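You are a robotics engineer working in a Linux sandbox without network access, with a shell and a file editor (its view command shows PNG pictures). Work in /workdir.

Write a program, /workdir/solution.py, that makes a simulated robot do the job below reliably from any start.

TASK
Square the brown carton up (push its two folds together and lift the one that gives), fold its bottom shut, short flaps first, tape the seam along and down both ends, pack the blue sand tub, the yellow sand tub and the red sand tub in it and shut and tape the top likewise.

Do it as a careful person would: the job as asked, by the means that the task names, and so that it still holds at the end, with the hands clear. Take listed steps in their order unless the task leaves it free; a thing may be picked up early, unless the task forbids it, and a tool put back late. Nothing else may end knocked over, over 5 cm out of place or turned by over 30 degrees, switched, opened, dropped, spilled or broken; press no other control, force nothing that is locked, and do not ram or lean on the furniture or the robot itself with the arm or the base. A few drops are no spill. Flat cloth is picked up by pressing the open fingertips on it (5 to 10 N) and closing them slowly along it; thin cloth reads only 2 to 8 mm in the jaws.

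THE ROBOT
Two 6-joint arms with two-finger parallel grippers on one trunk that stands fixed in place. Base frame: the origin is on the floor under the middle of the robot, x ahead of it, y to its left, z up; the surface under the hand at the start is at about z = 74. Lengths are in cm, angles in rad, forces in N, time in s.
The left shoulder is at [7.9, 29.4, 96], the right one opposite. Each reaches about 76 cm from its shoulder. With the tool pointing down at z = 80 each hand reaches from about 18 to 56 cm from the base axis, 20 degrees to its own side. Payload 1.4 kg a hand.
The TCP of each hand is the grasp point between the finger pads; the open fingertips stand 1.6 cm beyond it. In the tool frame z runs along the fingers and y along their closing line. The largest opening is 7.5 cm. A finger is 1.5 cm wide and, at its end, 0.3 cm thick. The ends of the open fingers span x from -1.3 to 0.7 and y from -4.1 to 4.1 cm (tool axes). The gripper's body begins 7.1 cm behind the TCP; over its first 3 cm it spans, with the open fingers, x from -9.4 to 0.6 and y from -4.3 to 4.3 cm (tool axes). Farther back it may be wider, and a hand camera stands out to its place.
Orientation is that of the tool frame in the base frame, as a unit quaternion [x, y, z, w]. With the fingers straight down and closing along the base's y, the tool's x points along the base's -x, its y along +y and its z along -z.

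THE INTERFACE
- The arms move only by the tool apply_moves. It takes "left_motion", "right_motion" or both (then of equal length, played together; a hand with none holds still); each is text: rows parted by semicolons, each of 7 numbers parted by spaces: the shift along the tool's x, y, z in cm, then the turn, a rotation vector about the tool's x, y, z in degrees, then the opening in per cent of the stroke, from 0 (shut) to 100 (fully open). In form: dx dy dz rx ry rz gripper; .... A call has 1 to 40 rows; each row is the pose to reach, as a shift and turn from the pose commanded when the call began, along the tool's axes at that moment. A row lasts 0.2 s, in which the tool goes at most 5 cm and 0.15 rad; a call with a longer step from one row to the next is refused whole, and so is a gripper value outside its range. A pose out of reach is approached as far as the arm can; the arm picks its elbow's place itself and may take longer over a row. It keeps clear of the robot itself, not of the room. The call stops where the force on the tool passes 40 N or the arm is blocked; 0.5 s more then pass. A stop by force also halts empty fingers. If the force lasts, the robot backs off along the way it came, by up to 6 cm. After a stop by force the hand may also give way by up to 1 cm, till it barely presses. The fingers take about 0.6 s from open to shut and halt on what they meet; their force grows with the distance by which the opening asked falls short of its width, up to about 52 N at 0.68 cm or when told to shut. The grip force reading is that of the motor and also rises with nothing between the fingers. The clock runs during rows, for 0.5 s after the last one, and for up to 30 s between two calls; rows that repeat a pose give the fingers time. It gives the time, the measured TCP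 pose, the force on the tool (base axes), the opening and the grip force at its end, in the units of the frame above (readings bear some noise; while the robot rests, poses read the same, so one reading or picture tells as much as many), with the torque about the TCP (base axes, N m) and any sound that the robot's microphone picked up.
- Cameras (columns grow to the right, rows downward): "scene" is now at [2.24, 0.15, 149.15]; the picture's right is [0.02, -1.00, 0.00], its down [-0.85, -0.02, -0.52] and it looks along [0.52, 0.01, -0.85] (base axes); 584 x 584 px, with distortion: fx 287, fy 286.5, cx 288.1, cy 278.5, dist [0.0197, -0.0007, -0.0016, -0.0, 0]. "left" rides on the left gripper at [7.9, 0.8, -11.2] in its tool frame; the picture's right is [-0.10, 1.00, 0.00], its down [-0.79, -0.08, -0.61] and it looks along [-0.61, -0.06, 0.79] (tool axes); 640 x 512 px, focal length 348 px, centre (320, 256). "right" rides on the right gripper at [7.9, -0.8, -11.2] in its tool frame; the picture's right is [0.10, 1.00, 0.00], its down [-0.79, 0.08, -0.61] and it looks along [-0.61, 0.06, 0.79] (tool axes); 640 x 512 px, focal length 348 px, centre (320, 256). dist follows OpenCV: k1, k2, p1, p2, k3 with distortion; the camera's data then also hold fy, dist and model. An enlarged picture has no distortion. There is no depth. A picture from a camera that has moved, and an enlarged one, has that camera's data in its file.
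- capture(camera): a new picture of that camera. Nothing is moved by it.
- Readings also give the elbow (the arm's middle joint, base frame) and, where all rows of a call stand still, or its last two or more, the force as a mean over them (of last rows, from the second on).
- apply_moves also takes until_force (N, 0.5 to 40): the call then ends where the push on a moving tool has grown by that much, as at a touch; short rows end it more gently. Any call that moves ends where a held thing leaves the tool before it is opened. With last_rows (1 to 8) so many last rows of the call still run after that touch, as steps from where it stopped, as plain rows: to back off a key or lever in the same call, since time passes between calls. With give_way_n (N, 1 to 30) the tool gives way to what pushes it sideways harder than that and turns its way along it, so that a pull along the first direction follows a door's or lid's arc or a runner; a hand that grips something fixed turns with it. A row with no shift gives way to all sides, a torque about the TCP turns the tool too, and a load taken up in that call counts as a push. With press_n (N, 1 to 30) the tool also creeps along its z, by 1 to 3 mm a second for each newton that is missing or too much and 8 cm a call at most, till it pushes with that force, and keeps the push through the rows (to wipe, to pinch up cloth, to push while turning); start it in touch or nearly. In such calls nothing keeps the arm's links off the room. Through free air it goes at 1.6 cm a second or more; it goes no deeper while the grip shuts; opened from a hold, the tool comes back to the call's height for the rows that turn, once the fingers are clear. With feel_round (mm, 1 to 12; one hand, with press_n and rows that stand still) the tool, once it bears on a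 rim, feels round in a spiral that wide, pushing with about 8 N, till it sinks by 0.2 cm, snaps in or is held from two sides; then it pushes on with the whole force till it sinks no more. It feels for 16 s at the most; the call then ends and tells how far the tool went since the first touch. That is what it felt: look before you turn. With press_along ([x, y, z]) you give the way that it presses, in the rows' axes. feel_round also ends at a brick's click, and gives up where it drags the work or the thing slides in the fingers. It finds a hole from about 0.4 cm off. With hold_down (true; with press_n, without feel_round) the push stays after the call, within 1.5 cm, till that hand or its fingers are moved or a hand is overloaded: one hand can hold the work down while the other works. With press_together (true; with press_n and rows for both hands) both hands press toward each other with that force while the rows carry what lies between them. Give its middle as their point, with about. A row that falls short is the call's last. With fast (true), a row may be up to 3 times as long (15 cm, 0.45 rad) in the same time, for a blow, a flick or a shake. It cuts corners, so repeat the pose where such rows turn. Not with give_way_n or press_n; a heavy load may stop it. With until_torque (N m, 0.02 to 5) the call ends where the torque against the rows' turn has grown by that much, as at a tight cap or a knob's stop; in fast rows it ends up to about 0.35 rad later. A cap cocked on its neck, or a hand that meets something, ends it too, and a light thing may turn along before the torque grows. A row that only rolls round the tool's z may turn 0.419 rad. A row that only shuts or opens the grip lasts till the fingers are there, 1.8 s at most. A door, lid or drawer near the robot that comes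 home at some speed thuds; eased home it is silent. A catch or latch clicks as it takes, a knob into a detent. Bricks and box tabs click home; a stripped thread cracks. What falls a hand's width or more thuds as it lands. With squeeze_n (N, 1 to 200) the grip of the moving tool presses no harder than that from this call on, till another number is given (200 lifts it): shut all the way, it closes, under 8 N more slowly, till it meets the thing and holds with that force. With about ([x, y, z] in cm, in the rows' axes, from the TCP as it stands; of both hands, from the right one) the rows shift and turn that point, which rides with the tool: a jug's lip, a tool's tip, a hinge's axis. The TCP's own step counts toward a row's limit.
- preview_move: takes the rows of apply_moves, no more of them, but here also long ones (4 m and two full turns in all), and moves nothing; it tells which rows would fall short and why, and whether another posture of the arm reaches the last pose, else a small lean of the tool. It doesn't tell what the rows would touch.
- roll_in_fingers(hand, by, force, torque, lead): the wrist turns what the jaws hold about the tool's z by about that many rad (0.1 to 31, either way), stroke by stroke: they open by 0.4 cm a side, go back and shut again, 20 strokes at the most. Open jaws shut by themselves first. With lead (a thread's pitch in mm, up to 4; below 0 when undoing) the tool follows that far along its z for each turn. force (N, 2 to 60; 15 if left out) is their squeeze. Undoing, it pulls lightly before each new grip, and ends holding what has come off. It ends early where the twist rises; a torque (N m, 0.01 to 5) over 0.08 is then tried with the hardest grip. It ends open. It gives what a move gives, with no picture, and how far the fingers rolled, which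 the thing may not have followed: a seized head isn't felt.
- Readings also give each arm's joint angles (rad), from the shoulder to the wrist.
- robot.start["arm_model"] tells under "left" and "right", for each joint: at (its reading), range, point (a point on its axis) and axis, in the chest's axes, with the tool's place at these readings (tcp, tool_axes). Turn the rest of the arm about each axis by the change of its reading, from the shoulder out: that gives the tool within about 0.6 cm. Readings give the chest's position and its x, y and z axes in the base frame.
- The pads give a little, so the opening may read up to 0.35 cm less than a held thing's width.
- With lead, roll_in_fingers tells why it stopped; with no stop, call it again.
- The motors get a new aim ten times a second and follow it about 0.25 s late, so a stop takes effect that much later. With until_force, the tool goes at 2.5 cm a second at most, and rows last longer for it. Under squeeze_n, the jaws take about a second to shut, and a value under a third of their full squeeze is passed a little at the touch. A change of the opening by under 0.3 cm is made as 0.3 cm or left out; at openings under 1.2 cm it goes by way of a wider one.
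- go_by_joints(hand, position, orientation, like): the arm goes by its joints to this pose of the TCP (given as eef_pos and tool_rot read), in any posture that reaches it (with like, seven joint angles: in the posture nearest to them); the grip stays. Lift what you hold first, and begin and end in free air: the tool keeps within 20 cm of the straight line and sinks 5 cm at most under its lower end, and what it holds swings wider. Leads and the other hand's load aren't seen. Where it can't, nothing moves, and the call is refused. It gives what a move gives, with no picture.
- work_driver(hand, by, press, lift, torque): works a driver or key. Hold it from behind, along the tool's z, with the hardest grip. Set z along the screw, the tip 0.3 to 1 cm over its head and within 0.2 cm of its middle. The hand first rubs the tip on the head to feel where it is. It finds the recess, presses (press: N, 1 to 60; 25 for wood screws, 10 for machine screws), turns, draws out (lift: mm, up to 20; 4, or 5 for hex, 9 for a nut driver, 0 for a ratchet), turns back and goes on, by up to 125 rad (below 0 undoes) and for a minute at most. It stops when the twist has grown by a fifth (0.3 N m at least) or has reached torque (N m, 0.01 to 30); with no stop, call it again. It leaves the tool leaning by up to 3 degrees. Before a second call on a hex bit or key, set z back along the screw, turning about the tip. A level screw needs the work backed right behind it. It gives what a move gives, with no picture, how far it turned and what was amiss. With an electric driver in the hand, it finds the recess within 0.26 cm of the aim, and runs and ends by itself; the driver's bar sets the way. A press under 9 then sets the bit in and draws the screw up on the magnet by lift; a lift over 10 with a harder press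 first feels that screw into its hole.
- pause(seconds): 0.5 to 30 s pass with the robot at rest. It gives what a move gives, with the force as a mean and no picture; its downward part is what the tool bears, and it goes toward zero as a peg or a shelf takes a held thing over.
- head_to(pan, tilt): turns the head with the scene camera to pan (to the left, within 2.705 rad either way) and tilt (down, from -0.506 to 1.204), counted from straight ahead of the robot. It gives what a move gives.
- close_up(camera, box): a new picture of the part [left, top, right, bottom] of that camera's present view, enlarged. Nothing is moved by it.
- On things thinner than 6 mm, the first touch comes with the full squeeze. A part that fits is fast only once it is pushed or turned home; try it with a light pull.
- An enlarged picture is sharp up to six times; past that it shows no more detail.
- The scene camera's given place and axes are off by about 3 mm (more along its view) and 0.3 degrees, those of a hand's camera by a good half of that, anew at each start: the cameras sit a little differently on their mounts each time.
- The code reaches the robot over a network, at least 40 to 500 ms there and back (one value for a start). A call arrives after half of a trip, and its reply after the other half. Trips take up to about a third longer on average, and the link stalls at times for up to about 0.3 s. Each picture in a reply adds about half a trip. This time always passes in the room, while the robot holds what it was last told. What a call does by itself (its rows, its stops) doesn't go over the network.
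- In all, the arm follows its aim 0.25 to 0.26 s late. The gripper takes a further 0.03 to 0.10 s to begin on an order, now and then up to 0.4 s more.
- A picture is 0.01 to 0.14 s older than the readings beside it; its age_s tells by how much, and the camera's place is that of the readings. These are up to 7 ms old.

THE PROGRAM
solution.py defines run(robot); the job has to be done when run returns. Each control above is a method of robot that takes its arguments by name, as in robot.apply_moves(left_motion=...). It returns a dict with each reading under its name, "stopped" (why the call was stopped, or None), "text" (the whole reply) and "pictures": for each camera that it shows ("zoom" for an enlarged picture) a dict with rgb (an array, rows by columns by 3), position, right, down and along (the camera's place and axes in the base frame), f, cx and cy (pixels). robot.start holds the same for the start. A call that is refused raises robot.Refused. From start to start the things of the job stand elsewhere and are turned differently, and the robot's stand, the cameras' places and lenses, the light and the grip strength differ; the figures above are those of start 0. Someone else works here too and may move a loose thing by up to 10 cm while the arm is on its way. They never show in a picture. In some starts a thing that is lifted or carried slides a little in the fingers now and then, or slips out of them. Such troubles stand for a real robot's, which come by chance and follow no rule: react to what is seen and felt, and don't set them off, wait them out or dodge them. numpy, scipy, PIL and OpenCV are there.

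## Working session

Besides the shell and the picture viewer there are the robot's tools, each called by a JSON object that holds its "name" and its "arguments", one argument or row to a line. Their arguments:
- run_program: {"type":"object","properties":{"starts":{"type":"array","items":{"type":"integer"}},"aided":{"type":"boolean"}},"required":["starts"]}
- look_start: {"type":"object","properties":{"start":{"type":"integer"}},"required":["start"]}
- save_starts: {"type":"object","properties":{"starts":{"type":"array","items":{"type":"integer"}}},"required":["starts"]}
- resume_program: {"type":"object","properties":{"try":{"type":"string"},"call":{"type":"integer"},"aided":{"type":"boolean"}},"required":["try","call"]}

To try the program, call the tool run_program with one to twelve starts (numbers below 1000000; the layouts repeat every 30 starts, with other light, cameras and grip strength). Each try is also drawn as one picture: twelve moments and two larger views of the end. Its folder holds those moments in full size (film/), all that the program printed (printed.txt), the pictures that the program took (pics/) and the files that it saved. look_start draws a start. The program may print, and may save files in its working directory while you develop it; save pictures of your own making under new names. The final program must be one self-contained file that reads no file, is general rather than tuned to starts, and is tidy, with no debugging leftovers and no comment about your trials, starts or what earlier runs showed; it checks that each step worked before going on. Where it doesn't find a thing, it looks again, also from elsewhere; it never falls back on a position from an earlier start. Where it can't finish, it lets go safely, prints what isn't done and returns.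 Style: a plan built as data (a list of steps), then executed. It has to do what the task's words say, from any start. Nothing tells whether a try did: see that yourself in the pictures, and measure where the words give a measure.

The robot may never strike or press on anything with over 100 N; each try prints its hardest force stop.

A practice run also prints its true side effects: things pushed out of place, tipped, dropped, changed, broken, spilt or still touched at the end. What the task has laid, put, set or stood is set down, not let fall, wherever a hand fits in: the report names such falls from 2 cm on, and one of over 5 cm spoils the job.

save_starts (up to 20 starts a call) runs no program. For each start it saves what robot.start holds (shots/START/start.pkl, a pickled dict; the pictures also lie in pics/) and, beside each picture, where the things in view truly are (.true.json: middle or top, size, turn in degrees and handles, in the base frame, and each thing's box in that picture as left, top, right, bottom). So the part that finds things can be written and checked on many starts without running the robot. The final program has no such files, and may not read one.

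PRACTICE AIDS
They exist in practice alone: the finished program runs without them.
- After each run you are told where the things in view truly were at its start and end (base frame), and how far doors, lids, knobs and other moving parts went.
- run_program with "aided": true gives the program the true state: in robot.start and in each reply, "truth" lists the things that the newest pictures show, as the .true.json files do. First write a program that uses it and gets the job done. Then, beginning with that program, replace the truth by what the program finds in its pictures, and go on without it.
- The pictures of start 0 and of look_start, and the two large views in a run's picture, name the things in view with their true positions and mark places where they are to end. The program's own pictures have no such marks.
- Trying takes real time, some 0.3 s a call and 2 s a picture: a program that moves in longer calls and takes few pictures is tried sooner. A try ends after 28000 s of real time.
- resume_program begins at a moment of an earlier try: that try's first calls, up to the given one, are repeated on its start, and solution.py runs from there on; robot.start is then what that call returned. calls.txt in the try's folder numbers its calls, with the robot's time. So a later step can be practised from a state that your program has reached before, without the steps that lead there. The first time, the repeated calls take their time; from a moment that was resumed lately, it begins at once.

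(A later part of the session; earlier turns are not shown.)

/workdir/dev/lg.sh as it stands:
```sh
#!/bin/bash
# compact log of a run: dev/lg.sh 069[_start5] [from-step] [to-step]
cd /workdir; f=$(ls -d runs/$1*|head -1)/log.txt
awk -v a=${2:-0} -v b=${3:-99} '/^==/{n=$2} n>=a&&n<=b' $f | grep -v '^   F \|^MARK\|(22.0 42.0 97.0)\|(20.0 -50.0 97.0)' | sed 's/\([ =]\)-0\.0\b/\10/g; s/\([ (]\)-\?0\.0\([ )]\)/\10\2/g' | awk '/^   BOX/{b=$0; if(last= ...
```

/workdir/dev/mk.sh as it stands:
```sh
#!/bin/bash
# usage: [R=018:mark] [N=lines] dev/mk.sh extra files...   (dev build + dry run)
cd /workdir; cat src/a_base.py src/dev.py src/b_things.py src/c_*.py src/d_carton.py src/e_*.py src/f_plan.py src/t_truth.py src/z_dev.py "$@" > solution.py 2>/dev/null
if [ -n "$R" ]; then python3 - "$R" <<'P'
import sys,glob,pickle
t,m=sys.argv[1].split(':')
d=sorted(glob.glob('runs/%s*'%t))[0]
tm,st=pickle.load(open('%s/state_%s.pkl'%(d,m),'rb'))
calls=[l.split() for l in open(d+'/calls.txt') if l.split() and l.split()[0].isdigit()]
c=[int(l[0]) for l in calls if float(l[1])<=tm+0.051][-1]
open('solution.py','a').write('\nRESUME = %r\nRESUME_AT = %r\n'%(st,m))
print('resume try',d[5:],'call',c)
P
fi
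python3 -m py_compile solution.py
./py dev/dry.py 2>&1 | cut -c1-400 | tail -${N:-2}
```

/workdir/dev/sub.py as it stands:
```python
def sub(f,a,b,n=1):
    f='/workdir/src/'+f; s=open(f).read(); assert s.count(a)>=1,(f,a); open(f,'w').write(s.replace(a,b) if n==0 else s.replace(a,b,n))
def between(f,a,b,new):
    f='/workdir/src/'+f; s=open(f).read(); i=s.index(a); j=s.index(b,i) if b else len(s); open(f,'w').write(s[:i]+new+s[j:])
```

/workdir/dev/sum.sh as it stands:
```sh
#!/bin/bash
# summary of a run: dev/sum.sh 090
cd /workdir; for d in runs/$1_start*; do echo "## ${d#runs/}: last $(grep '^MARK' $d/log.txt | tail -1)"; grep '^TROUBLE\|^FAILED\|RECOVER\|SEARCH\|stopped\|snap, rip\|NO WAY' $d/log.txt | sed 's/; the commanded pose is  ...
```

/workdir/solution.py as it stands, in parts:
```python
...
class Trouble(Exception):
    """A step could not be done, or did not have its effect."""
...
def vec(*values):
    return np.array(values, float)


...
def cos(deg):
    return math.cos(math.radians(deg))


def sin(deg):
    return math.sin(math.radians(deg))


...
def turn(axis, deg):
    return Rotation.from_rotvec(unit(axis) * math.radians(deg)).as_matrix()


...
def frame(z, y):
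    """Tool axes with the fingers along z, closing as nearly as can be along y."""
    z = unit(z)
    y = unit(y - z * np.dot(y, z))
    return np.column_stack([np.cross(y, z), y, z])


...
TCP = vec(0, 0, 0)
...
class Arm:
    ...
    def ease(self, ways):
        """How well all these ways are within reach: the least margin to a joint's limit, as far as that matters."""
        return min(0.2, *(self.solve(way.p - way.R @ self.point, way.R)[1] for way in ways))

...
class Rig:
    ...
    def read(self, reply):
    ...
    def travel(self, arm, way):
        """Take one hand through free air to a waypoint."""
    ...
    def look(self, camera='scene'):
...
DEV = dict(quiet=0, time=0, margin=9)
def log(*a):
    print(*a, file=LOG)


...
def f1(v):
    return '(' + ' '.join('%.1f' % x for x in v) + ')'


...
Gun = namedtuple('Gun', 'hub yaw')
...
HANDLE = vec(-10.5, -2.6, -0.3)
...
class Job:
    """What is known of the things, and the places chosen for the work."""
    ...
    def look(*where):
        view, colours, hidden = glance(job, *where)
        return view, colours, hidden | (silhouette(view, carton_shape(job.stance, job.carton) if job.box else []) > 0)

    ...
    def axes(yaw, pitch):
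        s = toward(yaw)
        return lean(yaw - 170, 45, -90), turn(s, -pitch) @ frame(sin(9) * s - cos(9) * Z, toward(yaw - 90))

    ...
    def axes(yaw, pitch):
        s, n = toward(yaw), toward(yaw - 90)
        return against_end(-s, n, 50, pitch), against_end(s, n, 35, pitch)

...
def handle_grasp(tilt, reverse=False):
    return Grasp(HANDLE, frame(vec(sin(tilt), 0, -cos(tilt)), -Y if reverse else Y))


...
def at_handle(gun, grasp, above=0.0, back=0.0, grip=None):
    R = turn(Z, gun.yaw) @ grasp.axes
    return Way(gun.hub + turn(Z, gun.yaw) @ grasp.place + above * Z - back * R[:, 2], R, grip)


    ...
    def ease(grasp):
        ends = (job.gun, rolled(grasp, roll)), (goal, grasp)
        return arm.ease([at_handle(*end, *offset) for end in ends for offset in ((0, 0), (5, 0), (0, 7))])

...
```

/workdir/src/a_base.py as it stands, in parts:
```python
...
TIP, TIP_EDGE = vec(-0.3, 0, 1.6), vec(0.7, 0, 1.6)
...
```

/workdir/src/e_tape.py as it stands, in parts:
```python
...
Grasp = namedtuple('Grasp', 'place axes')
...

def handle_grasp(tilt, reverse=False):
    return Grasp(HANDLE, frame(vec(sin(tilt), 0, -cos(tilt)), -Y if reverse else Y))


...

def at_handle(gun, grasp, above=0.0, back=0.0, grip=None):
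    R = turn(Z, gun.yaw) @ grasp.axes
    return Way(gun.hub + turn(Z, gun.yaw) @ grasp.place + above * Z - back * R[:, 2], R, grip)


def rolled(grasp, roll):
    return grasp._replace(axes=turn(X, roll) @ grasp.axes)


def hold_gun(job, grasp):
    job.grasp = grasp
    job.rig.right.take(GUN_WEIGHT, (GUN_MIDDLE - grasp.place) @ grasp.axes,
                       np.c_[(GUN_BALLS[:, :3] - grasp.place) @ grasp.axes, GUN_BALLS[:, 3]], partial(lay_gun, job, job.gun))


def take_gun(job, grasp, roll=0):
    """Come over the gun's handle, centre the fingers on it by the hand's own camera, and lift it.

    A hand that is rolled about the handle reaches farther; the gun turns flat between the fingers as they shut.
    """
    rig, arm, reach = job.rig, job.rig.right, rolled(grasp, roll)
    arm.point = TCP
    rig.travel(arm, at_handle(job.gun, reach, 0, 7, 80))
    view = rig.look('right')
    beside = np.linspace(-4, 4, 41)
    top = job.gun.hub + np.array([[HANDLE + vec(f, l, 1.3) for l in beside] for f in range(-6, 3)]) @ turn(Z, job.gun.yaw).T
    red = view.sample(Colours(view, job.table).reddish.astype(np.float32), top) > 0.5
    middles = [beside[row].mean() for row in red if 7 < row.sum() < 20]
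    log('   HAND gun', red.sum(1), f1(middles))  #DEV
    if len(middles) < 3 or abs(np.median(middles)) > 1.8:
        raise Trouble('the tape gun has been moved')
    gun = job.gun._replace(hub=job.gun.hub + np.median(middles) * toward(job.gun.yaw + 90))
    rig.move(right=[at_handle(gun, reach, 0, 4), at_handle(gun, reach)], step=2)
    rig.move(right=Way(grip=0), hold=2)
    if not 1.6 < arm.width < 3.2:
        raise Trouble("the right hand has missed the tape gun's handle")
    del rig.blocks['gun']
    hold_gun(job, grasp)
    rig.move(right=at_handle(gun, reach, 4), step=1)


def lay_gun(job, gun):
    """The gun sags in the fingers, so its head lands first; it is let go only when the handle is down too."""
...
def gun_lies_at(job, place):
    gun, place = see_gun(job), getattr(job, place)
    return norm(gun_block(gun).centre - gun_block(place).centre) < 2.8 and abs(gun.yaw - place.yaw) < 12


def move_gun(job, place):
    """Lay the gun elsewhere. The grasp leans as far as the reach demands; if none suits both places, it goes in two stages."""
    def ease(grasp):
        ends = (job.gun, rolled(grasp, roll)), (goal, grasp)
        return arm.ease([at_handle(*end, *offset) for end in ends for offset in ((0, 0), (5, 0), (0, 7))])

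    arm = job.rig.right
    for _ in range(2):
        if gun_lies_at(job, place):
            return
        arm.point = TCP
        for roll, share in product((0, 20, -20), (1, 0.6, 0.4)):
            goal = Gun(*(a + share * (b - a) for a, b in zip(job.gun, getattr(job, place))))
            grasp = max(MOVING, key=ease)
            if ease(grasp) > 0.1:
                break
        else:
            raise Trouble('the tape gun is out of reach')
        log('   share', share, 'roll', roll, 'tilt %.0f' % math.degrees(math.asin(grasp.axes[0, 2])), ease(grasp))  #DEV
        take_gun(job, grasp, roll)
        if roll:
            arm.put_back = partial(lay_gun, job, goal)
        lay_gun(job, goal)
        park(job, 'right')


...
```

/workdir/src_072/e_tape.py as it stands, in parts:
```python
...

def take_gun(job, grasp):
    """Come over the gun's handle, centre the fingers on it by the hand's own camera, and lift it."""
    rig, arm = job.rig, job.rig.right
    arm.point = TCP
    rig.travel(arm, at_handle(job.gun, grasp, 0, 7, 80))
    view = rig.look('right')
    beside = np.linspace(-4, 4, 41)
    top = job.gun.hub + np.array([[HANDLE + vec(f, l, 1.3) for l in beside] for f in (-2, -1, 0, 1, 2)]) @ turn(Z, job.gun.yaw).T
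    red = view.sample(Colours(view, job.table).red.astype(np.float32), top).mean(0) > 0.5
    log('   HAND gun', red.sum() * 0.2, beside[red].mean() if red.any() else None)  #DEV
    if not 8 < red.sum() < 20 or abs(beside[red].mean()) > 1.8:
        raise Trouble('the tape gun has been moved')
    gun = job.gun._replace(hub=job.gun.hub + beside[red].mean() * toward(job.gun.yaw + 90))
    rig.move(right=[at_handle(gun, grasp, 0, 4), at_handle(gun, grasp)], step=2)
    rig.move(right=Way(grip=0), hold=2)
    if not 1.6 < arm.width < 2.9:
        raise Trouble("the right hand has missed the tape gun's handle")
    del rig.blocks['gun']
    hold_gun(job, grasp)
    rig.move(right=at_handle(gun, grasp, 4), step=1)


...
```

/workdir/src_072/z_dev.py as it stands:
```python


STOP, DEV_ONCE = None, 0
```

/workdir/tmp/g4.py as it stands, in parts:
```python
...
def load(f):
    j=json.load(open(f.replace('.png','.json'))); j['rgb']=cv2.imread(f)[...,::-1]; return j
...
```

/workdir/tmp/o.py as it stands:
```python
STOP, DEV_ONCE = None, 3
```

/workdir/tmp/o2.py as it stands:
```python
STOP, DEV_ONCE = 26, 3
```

```bash
cd /workdir && cat > tmp/g6.py <<'E'
import sys,json,numpy as np,cv2,glob,pickle,os
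g={'__name__':'lib'}; exec(open('/workdir/solution.py').read(),g); globals().update({k:v for k,v in g.items() if k!='__name__'})
class R:
    start=pickle.load(open('/workdir/shots/5/start.pkl','rb'))
job=Job(R); arm=job.rig.right; arm.point=TCP
st=pickle.loads(pickle.load(open('/workdir/runs/090_start11/state_24.pkl','rb'))[1])
arm.dq,arm.dp=st['arms']['right']['dq'],st['arms']['right']['dp']
print(st['job']['gun_rest'])
gun=Gun(vec(58.3,-52,76.9),67.8)
for rev in (0,1):
  for tilt in (-15,0,15,30,45):
    row=[]
    for roll,tw in ((0,0),(20,0),(-20,0),(-30,0),(30,0),(0,-25),(0,-40),(-20,-20),(0,25)):
        gr=handle_grasp(tilt,rev); gr=gr._replace(axes=turn(Z,tw)@turn(X,roll)@gr.axes)
        row.append('%5.2f/%5.2f'%(arm.ease([at_handle(gun,gr)]),arm.ease([at_handle(gun,gr,*o) for o in ((4,0),(0,7))])))
    print(rev,'%3d'%tilt,*row)
E
./py tmp/g6.py
```

```text
('NT', 'Gun', [array([ 53. , -45.5,  76.9]), 51.759099659641905])
0 -15 -0.53/-0.97 -1.29/-1.42  0.20/ 0.20  0.20/ 0.20 -1.29/-1.45 -1.34/-0.73 -1.39/-1.40 -0.60/-0.29 -0.18/-0.27
0   0 -0.58/-0.56 -1.31/-1.52  0.20/ 0.20  0.20/ 0.20 -1.29/-1.48 -0.67/-0.84 -0.75/-0.69 -0.03/-0.06 -0.44/-0.57
0  15 -0.52/-0.56 -1.16/-1.45  0.20/ 0.07  0.20/ 0.20 -1.05/-1.29 -0.81/-0.53 -0.62/-0.98  0.20/ 0.20 -0.51/-0.57
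0  30 -0.56/-0.58 -1.11/-1.36 -0.13/-0.14  0.13/ 0.04 -1.02/-1.24 -0.62/-0.46 -0.72/-0.46  0.20/ 0.20 -1.26/-1.13
0  45 -1.19/-1.34 -1.05/-1.28 -0.49/-0.37 -0.10/-0.13 -0.98/-1.20 -0.65/-0.38 -0.04/-0.14  0.20/ 0.20 -1.20/-1.44
1 -15 -0.57/-0.52 -1.32/-1.49  0.20/ 0.20  0.20/ 0.20 -1.31/-1.48 -0.51/-0.79 -1.00/-0.53  0.20/ 0.09 -0.61/-0.89
1   0 -0.74/-0.54 -1.26/-1.47 -0.02/-0.06  0.20/ 0.20 -1.26/-1.46 -0.54/-0.80 -0.37/-0.43  0.20/ 0.20 -0.72/-0.67
1  15 -0.85/-0.57 -1.17/-1.42 -0.20/-0.26  0.20/ 0.20 -1.18/-1.40 -0.46/-0.41 -0.28/-0.25  0.20/ 0.20 -1.23/-1.39
1  30 -1.02/-1.27 -1.06/-1.29 -0.44/-0.58 -0.20/-0.37 -1.08/-1.28 -0.53/-0.35 -0.03/-0.04  0.11/ 0.08 -1.12/-1.30
1  45 -0.92/-1.11 -0.95/-1.14 -0.90/-1.03 -0.87/-0.93 -0.98/-1.15 -0.32/-0.38  0.14/ 0.14 -0.18/-0.12 -1.03/-1.17
```

```bash
cd /workdir && cat > tmp/e.py <<'E'
from sub import *
between('e_tape.py','def rolled(grasp, roll):','def hold_gun(','')
between('e_tape.py','def handle_grasp(','def at_handle(','''def handle_grasp(tilt, reverse=False, roll=0):
    return Grasp(HANDLE + 2 * abs(sin(roll)) * Z, turn(X, roll) @ frame(vec(sin(tilt), 0, -cos(tilt)), -Y if reverse else Y))


# Only with the hand the other way round can the roller be brought to both ends of the carton.
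TAPING = handle_grasp(15, reverse=True)
MOVING = [handle_grasp(tilt) for tilt in range(19, 60, 6)] + [handle_grasp(tilt, reverse=True) for tilt in (15, 25, 5)]
STRETCHING = [handle_grasp(tilt, reverse, roll) for roll in (-18, 18, -30, 30) for tilt in (0, 20) for reverse in (False, True)]


''')
between('e_tape.py','def take_gun(','    view = rig.look(\'right\')','''def take_gun(job, grasp):
    """Come over the gun's handle, centre the fingers on it by the hand's own camera, and lift it."""
    rig, arm = job.rig, job.rig.right
    arm.point = TCP
    rig.travel(arm, at_handle(job.gun, grasp, 0, 7, 80))
''')
sub('e_tape.py','at_handle(gun, reach, 0, 4), at_handle(gun, reach)]','at_handle(gun, grasp, 0, 4), at_handle(gun, grasp)]')
sub('e_tape.py','at_handle(gun, reach, 4)','at_handle(gun, grasp, 4)')
between('e_tape.py','def move_gun(','        lay_gun(job, goal)\n        park','''def move_gun(job, place):
    """Lay the gun elsewhere. The grasp leans as far as the reach demands; if none suits both places, it goes in stages."""
    def ease(grasp):
        return arm.ease([at_handle(gun, grasp, *offset) for gun in (job.gun, goal) for offset in ((0, 0), (5, 0), (0, 7))])

    arm = job.rig.right
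    for _ in range(3):
        if gun_lies_at(job, place):
            return
        arm.point = TCP
        for grasps, share in product((MOVING, STRETCHING), (1, 0.6, 0.4)):
            goal = Gun(*(a + share * (b - a) for a, b in zip(job.gun, getattr(job, place))))
            grasp = max(grasps, key=ease)
            if ease(grasp) > 0.1:
                break
        else:
            raise Trouble('the tape gun is out of reach')
        log('   share', share, f1(grasp.axes[:, 2] * 57), ease(grasp))  #DEV
        take_gun(job, grasp)
''')
E
PYTHONPATH=dev ./py tmp/e.py;  R=090_start11:24 dev/mk.sh tmp/o2.py; echo "RESUME_AT = 22" >> solution.py
cat > tmp/g6.py <<'E'
import sys,json,numpy as np,cv2,glob,pickle,os,time
g={'__name__':'lib'}; exec(open('/workdir/solution.py').read(),g); globals().update({k:v for k,v in g.items() if k!='__name__'})
class R:
    start=pickle.load(open('/workdir/shots/5/start.pkl','rb'))
job=Job(R); arm=job.rig.right; arm.point=TCP
rest=Gun(vec(53,-45.5,76.9),51.8)
for gun in [Gun(vec(x,y,76.9),yaw) for x,y in ((58.3,-52),(64,-40),(55,-60),(62,-55)) for yaw in (30,68,100)]:
    t=time.time()
    def ease(grasp): return arm.ease([at_handle(G, grasp, *offset) for G in (gun, goal) for offset in ((0, 0), (5, 0), (0, 7))])
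    for grasps, share in product((MOVING, STRETCHING), (1, 0.6, 0.4)):
        goal = Gun(*(a + share * (b - a) for a, b in zip(gun, rest)))
        grasp = max(grasps, key=ease)
        if ease(grasp) > 0.1: break
    print(f1(gun.hub),gun.yaw,share,f1(grasp.axes[:,2]*57),round(ease(grasp),2),'%.0fs'%(time.time()-t))
E
./py tmp/g6.py
```

```text
resume try 090_start11 call 558
   margin 0.29 
DRY OK arms gap 3.2 time 116 cpu 2.5
(58.3 -52.0 76.9) 30 1 (18.6 0.0 -53.9) 0.2 0s
(58.3 -52.0 76.9) 68 1 (0.0 -17.6 -54.2) 0.2 13s
(58.3 -52.0 76.9) 100 0.4 (0.0 -28.5 -49.4) -0.17 22s
(64.0 -40.0 76.9) 30 1 (18.6 0.0 -53.9) 0.2 1s
(64.0 -40.0 76.9) 68 1 (0.0 -28.5 -49.4) 0.2 11s
(64.0 -40.0 76.9) 100 0.4 (0.0 -28.5 -49.4) 0.04 21s
(55.0 -60.0 76.9) 30 1 (43.0 0.0 -37.4) 0.15 1s
(55.0 -60.0 76.9) 68 1 (0.0 -28.5 -49.4) 0.2 13s
(55.0 -60.0 76.9) 100 0.4 (0.0 -28.5 -49.4) -0.33 23s
(62.0 -55.0 76.9) 30 1 (43.0 0.0 -37.4) 0.15 1s
(62.0 -55.0 76.9) 68 1 (0.0 -28.5 -49.4) 0.2 12s
(62.0 -55.0 76.9) 100 0.4 (0.0 -28.5 -49.4) -0.81 22s
```

{"name": "resume_program", "arguments": {
  "try": "090_start11",
  "call": 589,
  "aided": true
}}

```text
start 11: the program ran to its end; ended at 1404 s after 118 calls; force stops 0; side effects: none; picture: runs/094_start11/film.png
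truly, at the start (base frame, cm): blue sand tub middle [47.7, 8.3, 76.5], turned -96.0 degrees; brown carton inside top [42.8, -21.9, 81.8], turned -97.0 degrees; yellow sand tub middle [52.6, -0.2, 76.5], turned -58.0 degrees; red sand tub middle [56.9, 8.7, 76.5], turned -89.0 degrees; brown carton left bottom flap middle [39.2, -18.0, 74.8], turned to 0.0 degrees (shut 90.0, open 0.0); brown carton front bottom flap middle [38.4, -21.4, 74.2], turned to 0.0 degrees (shut 90.0, open 0.0); brown carton left wall middle [47.7, -18.9, 74.8], turned to 2.0 degrees (shut 90.0, open 0.0); brown carton back bottom flap middle [36.7, -36.3, 75.1], turned to 0.0 degrees (shut 90.0, open 0.0); folded yellow t-shirt middle [51.8, 30.8, 77.1], turned -89.0 degrees; brown carton back wall middle [45.6, -37.3, 75.1], turned to 178.0 degrees (shut 90.0, open 0.0); folded yellow t-shirt middle [52.9, 30.1, 75.0], turned -91.0 degrees; brown carton left top flap middle [56.1, -19.9, 74.8], turned to 0.0 degrees (shut 90.0, open 0.0); brown carton front top flap middle [56.1, -23.4, 74.2], turned to 0.0 degrees (shut 90.0, open 0.0); order tray middle [52.7, 4.6, 74.6], turned -77.0 degrees; brown carton back top flap middle [54.4, -38.3, 75.1], turned to 0.0 degrees (shut 90.0, open 0.0)
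truly, at the end (base frame, cm): brown carton back wall middle [42.5, -28.4, 79.2], turned to 91.1 degrees (shut 90.0, open 0.0); brown carton back top flap middle [45.3, -25.8, 84.3], turned to 90.2 degrees (shut 90.0, open 0.0); folded yellow t-shirt middle [51.8, 30.8, 77.1], turned -89.0 degrees; folded yellow t-shirt middle [52.9, 30.1, 75.0], turned -91.0 degrees; brown carton right top flap middle [53.0, -28.6, 83.9], turned to 89.9 degrees (shut 90.0, open 0.0); brown carton left top flap middle [43.2, -17.6, 83.9], turned to 89.9 degrees (shut 90.0, open 0.0); brown carton back bottom flap middle [45.3, -25.8, 74.2], turned to 90.0 degrees (shut 90.0, open 0.0); brown carton right wall middle [55.6, -31.4, 79.2], turned to 88.9 degrees (shut 90.0, open 0.0); brown carton front top flap middle [50.9, -20.4, 84.3], turned to 90.2 degrees (shut 90.0, open 0.0); brown carton left wall middle [40.6, -14.8, 79.2], turned to 88.9 degrees (shut 90.0, open 0.0)
truly, parts that move: brown carton left bottom flap turns from 90 (shut) to 0 (open) degrees: 0 at the start, 0 to 89.7 on the way, 89.7 at the end; brown carton front bottom flap turns from 90 (shut) to 0 (open) degrees: 0 at the start, 0 to 90 on the way, 90 at the end; brown carton left wall turns from 90 (shut) to 0 (open) degrees: 2 at the start, 2 to 88.9 on the way, 88.9 at the end; brown carton back bottom flap turns from 90 (shut) to 0 (open) degrees: 0 at the start, 0 to 90 on the way, 90 at the end; brown carton back wall turns from 90 (shut) to 0 (open) degrees: 178 at the start, 91.1 to 178 on the way, 91.1 at the end; brown carton left top flap turns from 90 (shut) to 0 (open) degrees: 0 at the start, 0 to 90 on the way, 89.9 at the end; brown carton front top flap turns from 90 (shut) to 0 (open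) degrees: 0 at the start, 0 to 90.3 on the way, 90.2 at the end; brown carton back top flap turns from 90 (shut) to 0 (open) degrees: 0 at the start, 0 to 90.3 on the way, 90.2 at the end
```

```bash
cd /workdir && W=170 dev/lg.sh 094 23 23 | grep -v "^   BOX\|ANG" | head -30; dev/sum.sh 094; grep COVER runs/094*/log.txt
```

```text
== 23 lay the gun ready for the top
   GUN 58.3 -52.0 yaw 67.8 misfit 0.16
   SEEN red tape gun (57.7 -55.9) err (-0.5 -0.1) 0.8
   share 1 (0 -28.5 -49.4) 0.2
t1231 r (53.5 -61.4 83.7) e(-0.1 -0.1 0.2) w6.0 
   HAND gun [17 17 17 17 17 17 17 20 18] (0 0.0 0 0.0 0 0.0 0 0.1)
t1232 r (56.7 -62.7 77.6) e(-0.2 -0.5 0.7) w6.0 
t1234 r (56.7 -62.7 77.6) e(0.4 -0.8 2.3) w2.2 
t1235 r (56.7 -62.7 81.6) e(-0.1 -0.3 -0.5) w2.2 
t1238 r (48.5 -55.4 82.6) e(-0.1 -0.3 0.1) w2.2 
t1239 r (48.5 -55.4 78.1) e(0.8 -0.4 1.6) w2.2 
t1242 r (50.1 -56.0 78.9) e(0 0.1 0.6) w6.0 
t1244 r (45.8 -53.2 83.7) e(0.2 -0.2 0) w6.0 
   GUN 56.7 -46.6 yaw 48.6 misfit 0.07
   SEEN red tape gun (54.9 -50.1) err (-0.5 -0.1) 0.6
   share 1 (24.1 0 -51.7) 0.18728220605223522
t1256 r (49.8 -58.5 82.9) e(0 -0.1 0.2) w6.0 
   HAND gun [11 12 12 12 12 12 12 12 12] (0.2 0.1 0.1 0.1 0.1 0.1 0.1 0.1 0.1)
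t1258 r (51.6 -56.2 76.6) e(-0.1 0 0.4) w6.0 
t1259 r (51.6 -56.2 76.6) e(-0.1 0 0.1) w2.2 
t1260 r (51.6 -56.2 80.6) e(0.1 0.1 -0.2) w2.2 
t1262 r (48.5 -55.4 81.6) e(0.2 0.2 -0.2) w2.2 
t1264 r (48.5 -55.4 77.1) e(0.2 0.1 0.4) w2.2 
t1266 r (48.6 -55.4 76.4) e(0 0.1 0.2) w6.0 
t1268 r (46.7 -57.7 82.9) e(0.1 0.3 -0.4) w6.0 
   GUN 53.0 -45.3 yaw 52.6 misfit 0.09
   SEEN red tape gun (51.4 -48.9) err (-0.5 -0.1) 0.6
   GUN 52.9 -45.3 yaw 52.8 misfit 0.09
   SEEN red tape gun (51.4 -48.9) err (-0.5 -0.1) 0.8
## 094_start11: last MARK 26 1403.1
   COVER [67. 72. 73. 81.]
   COVER [11. 15. 16. 22.]
```

```bash
cd /workdir && sed -i 's/if 7 < row.sum() < 20\]/if 7 < row.sum() < 23]/' src/e_tape.py
echo "STOP, DEV_ONCE = None, 4" > tmp/o.py; dev/mk.sh tmp/o.py
```

```text
The carton is packed and taped.
DRY OK arms gap 1.7 time 898 cpu 23.5
```

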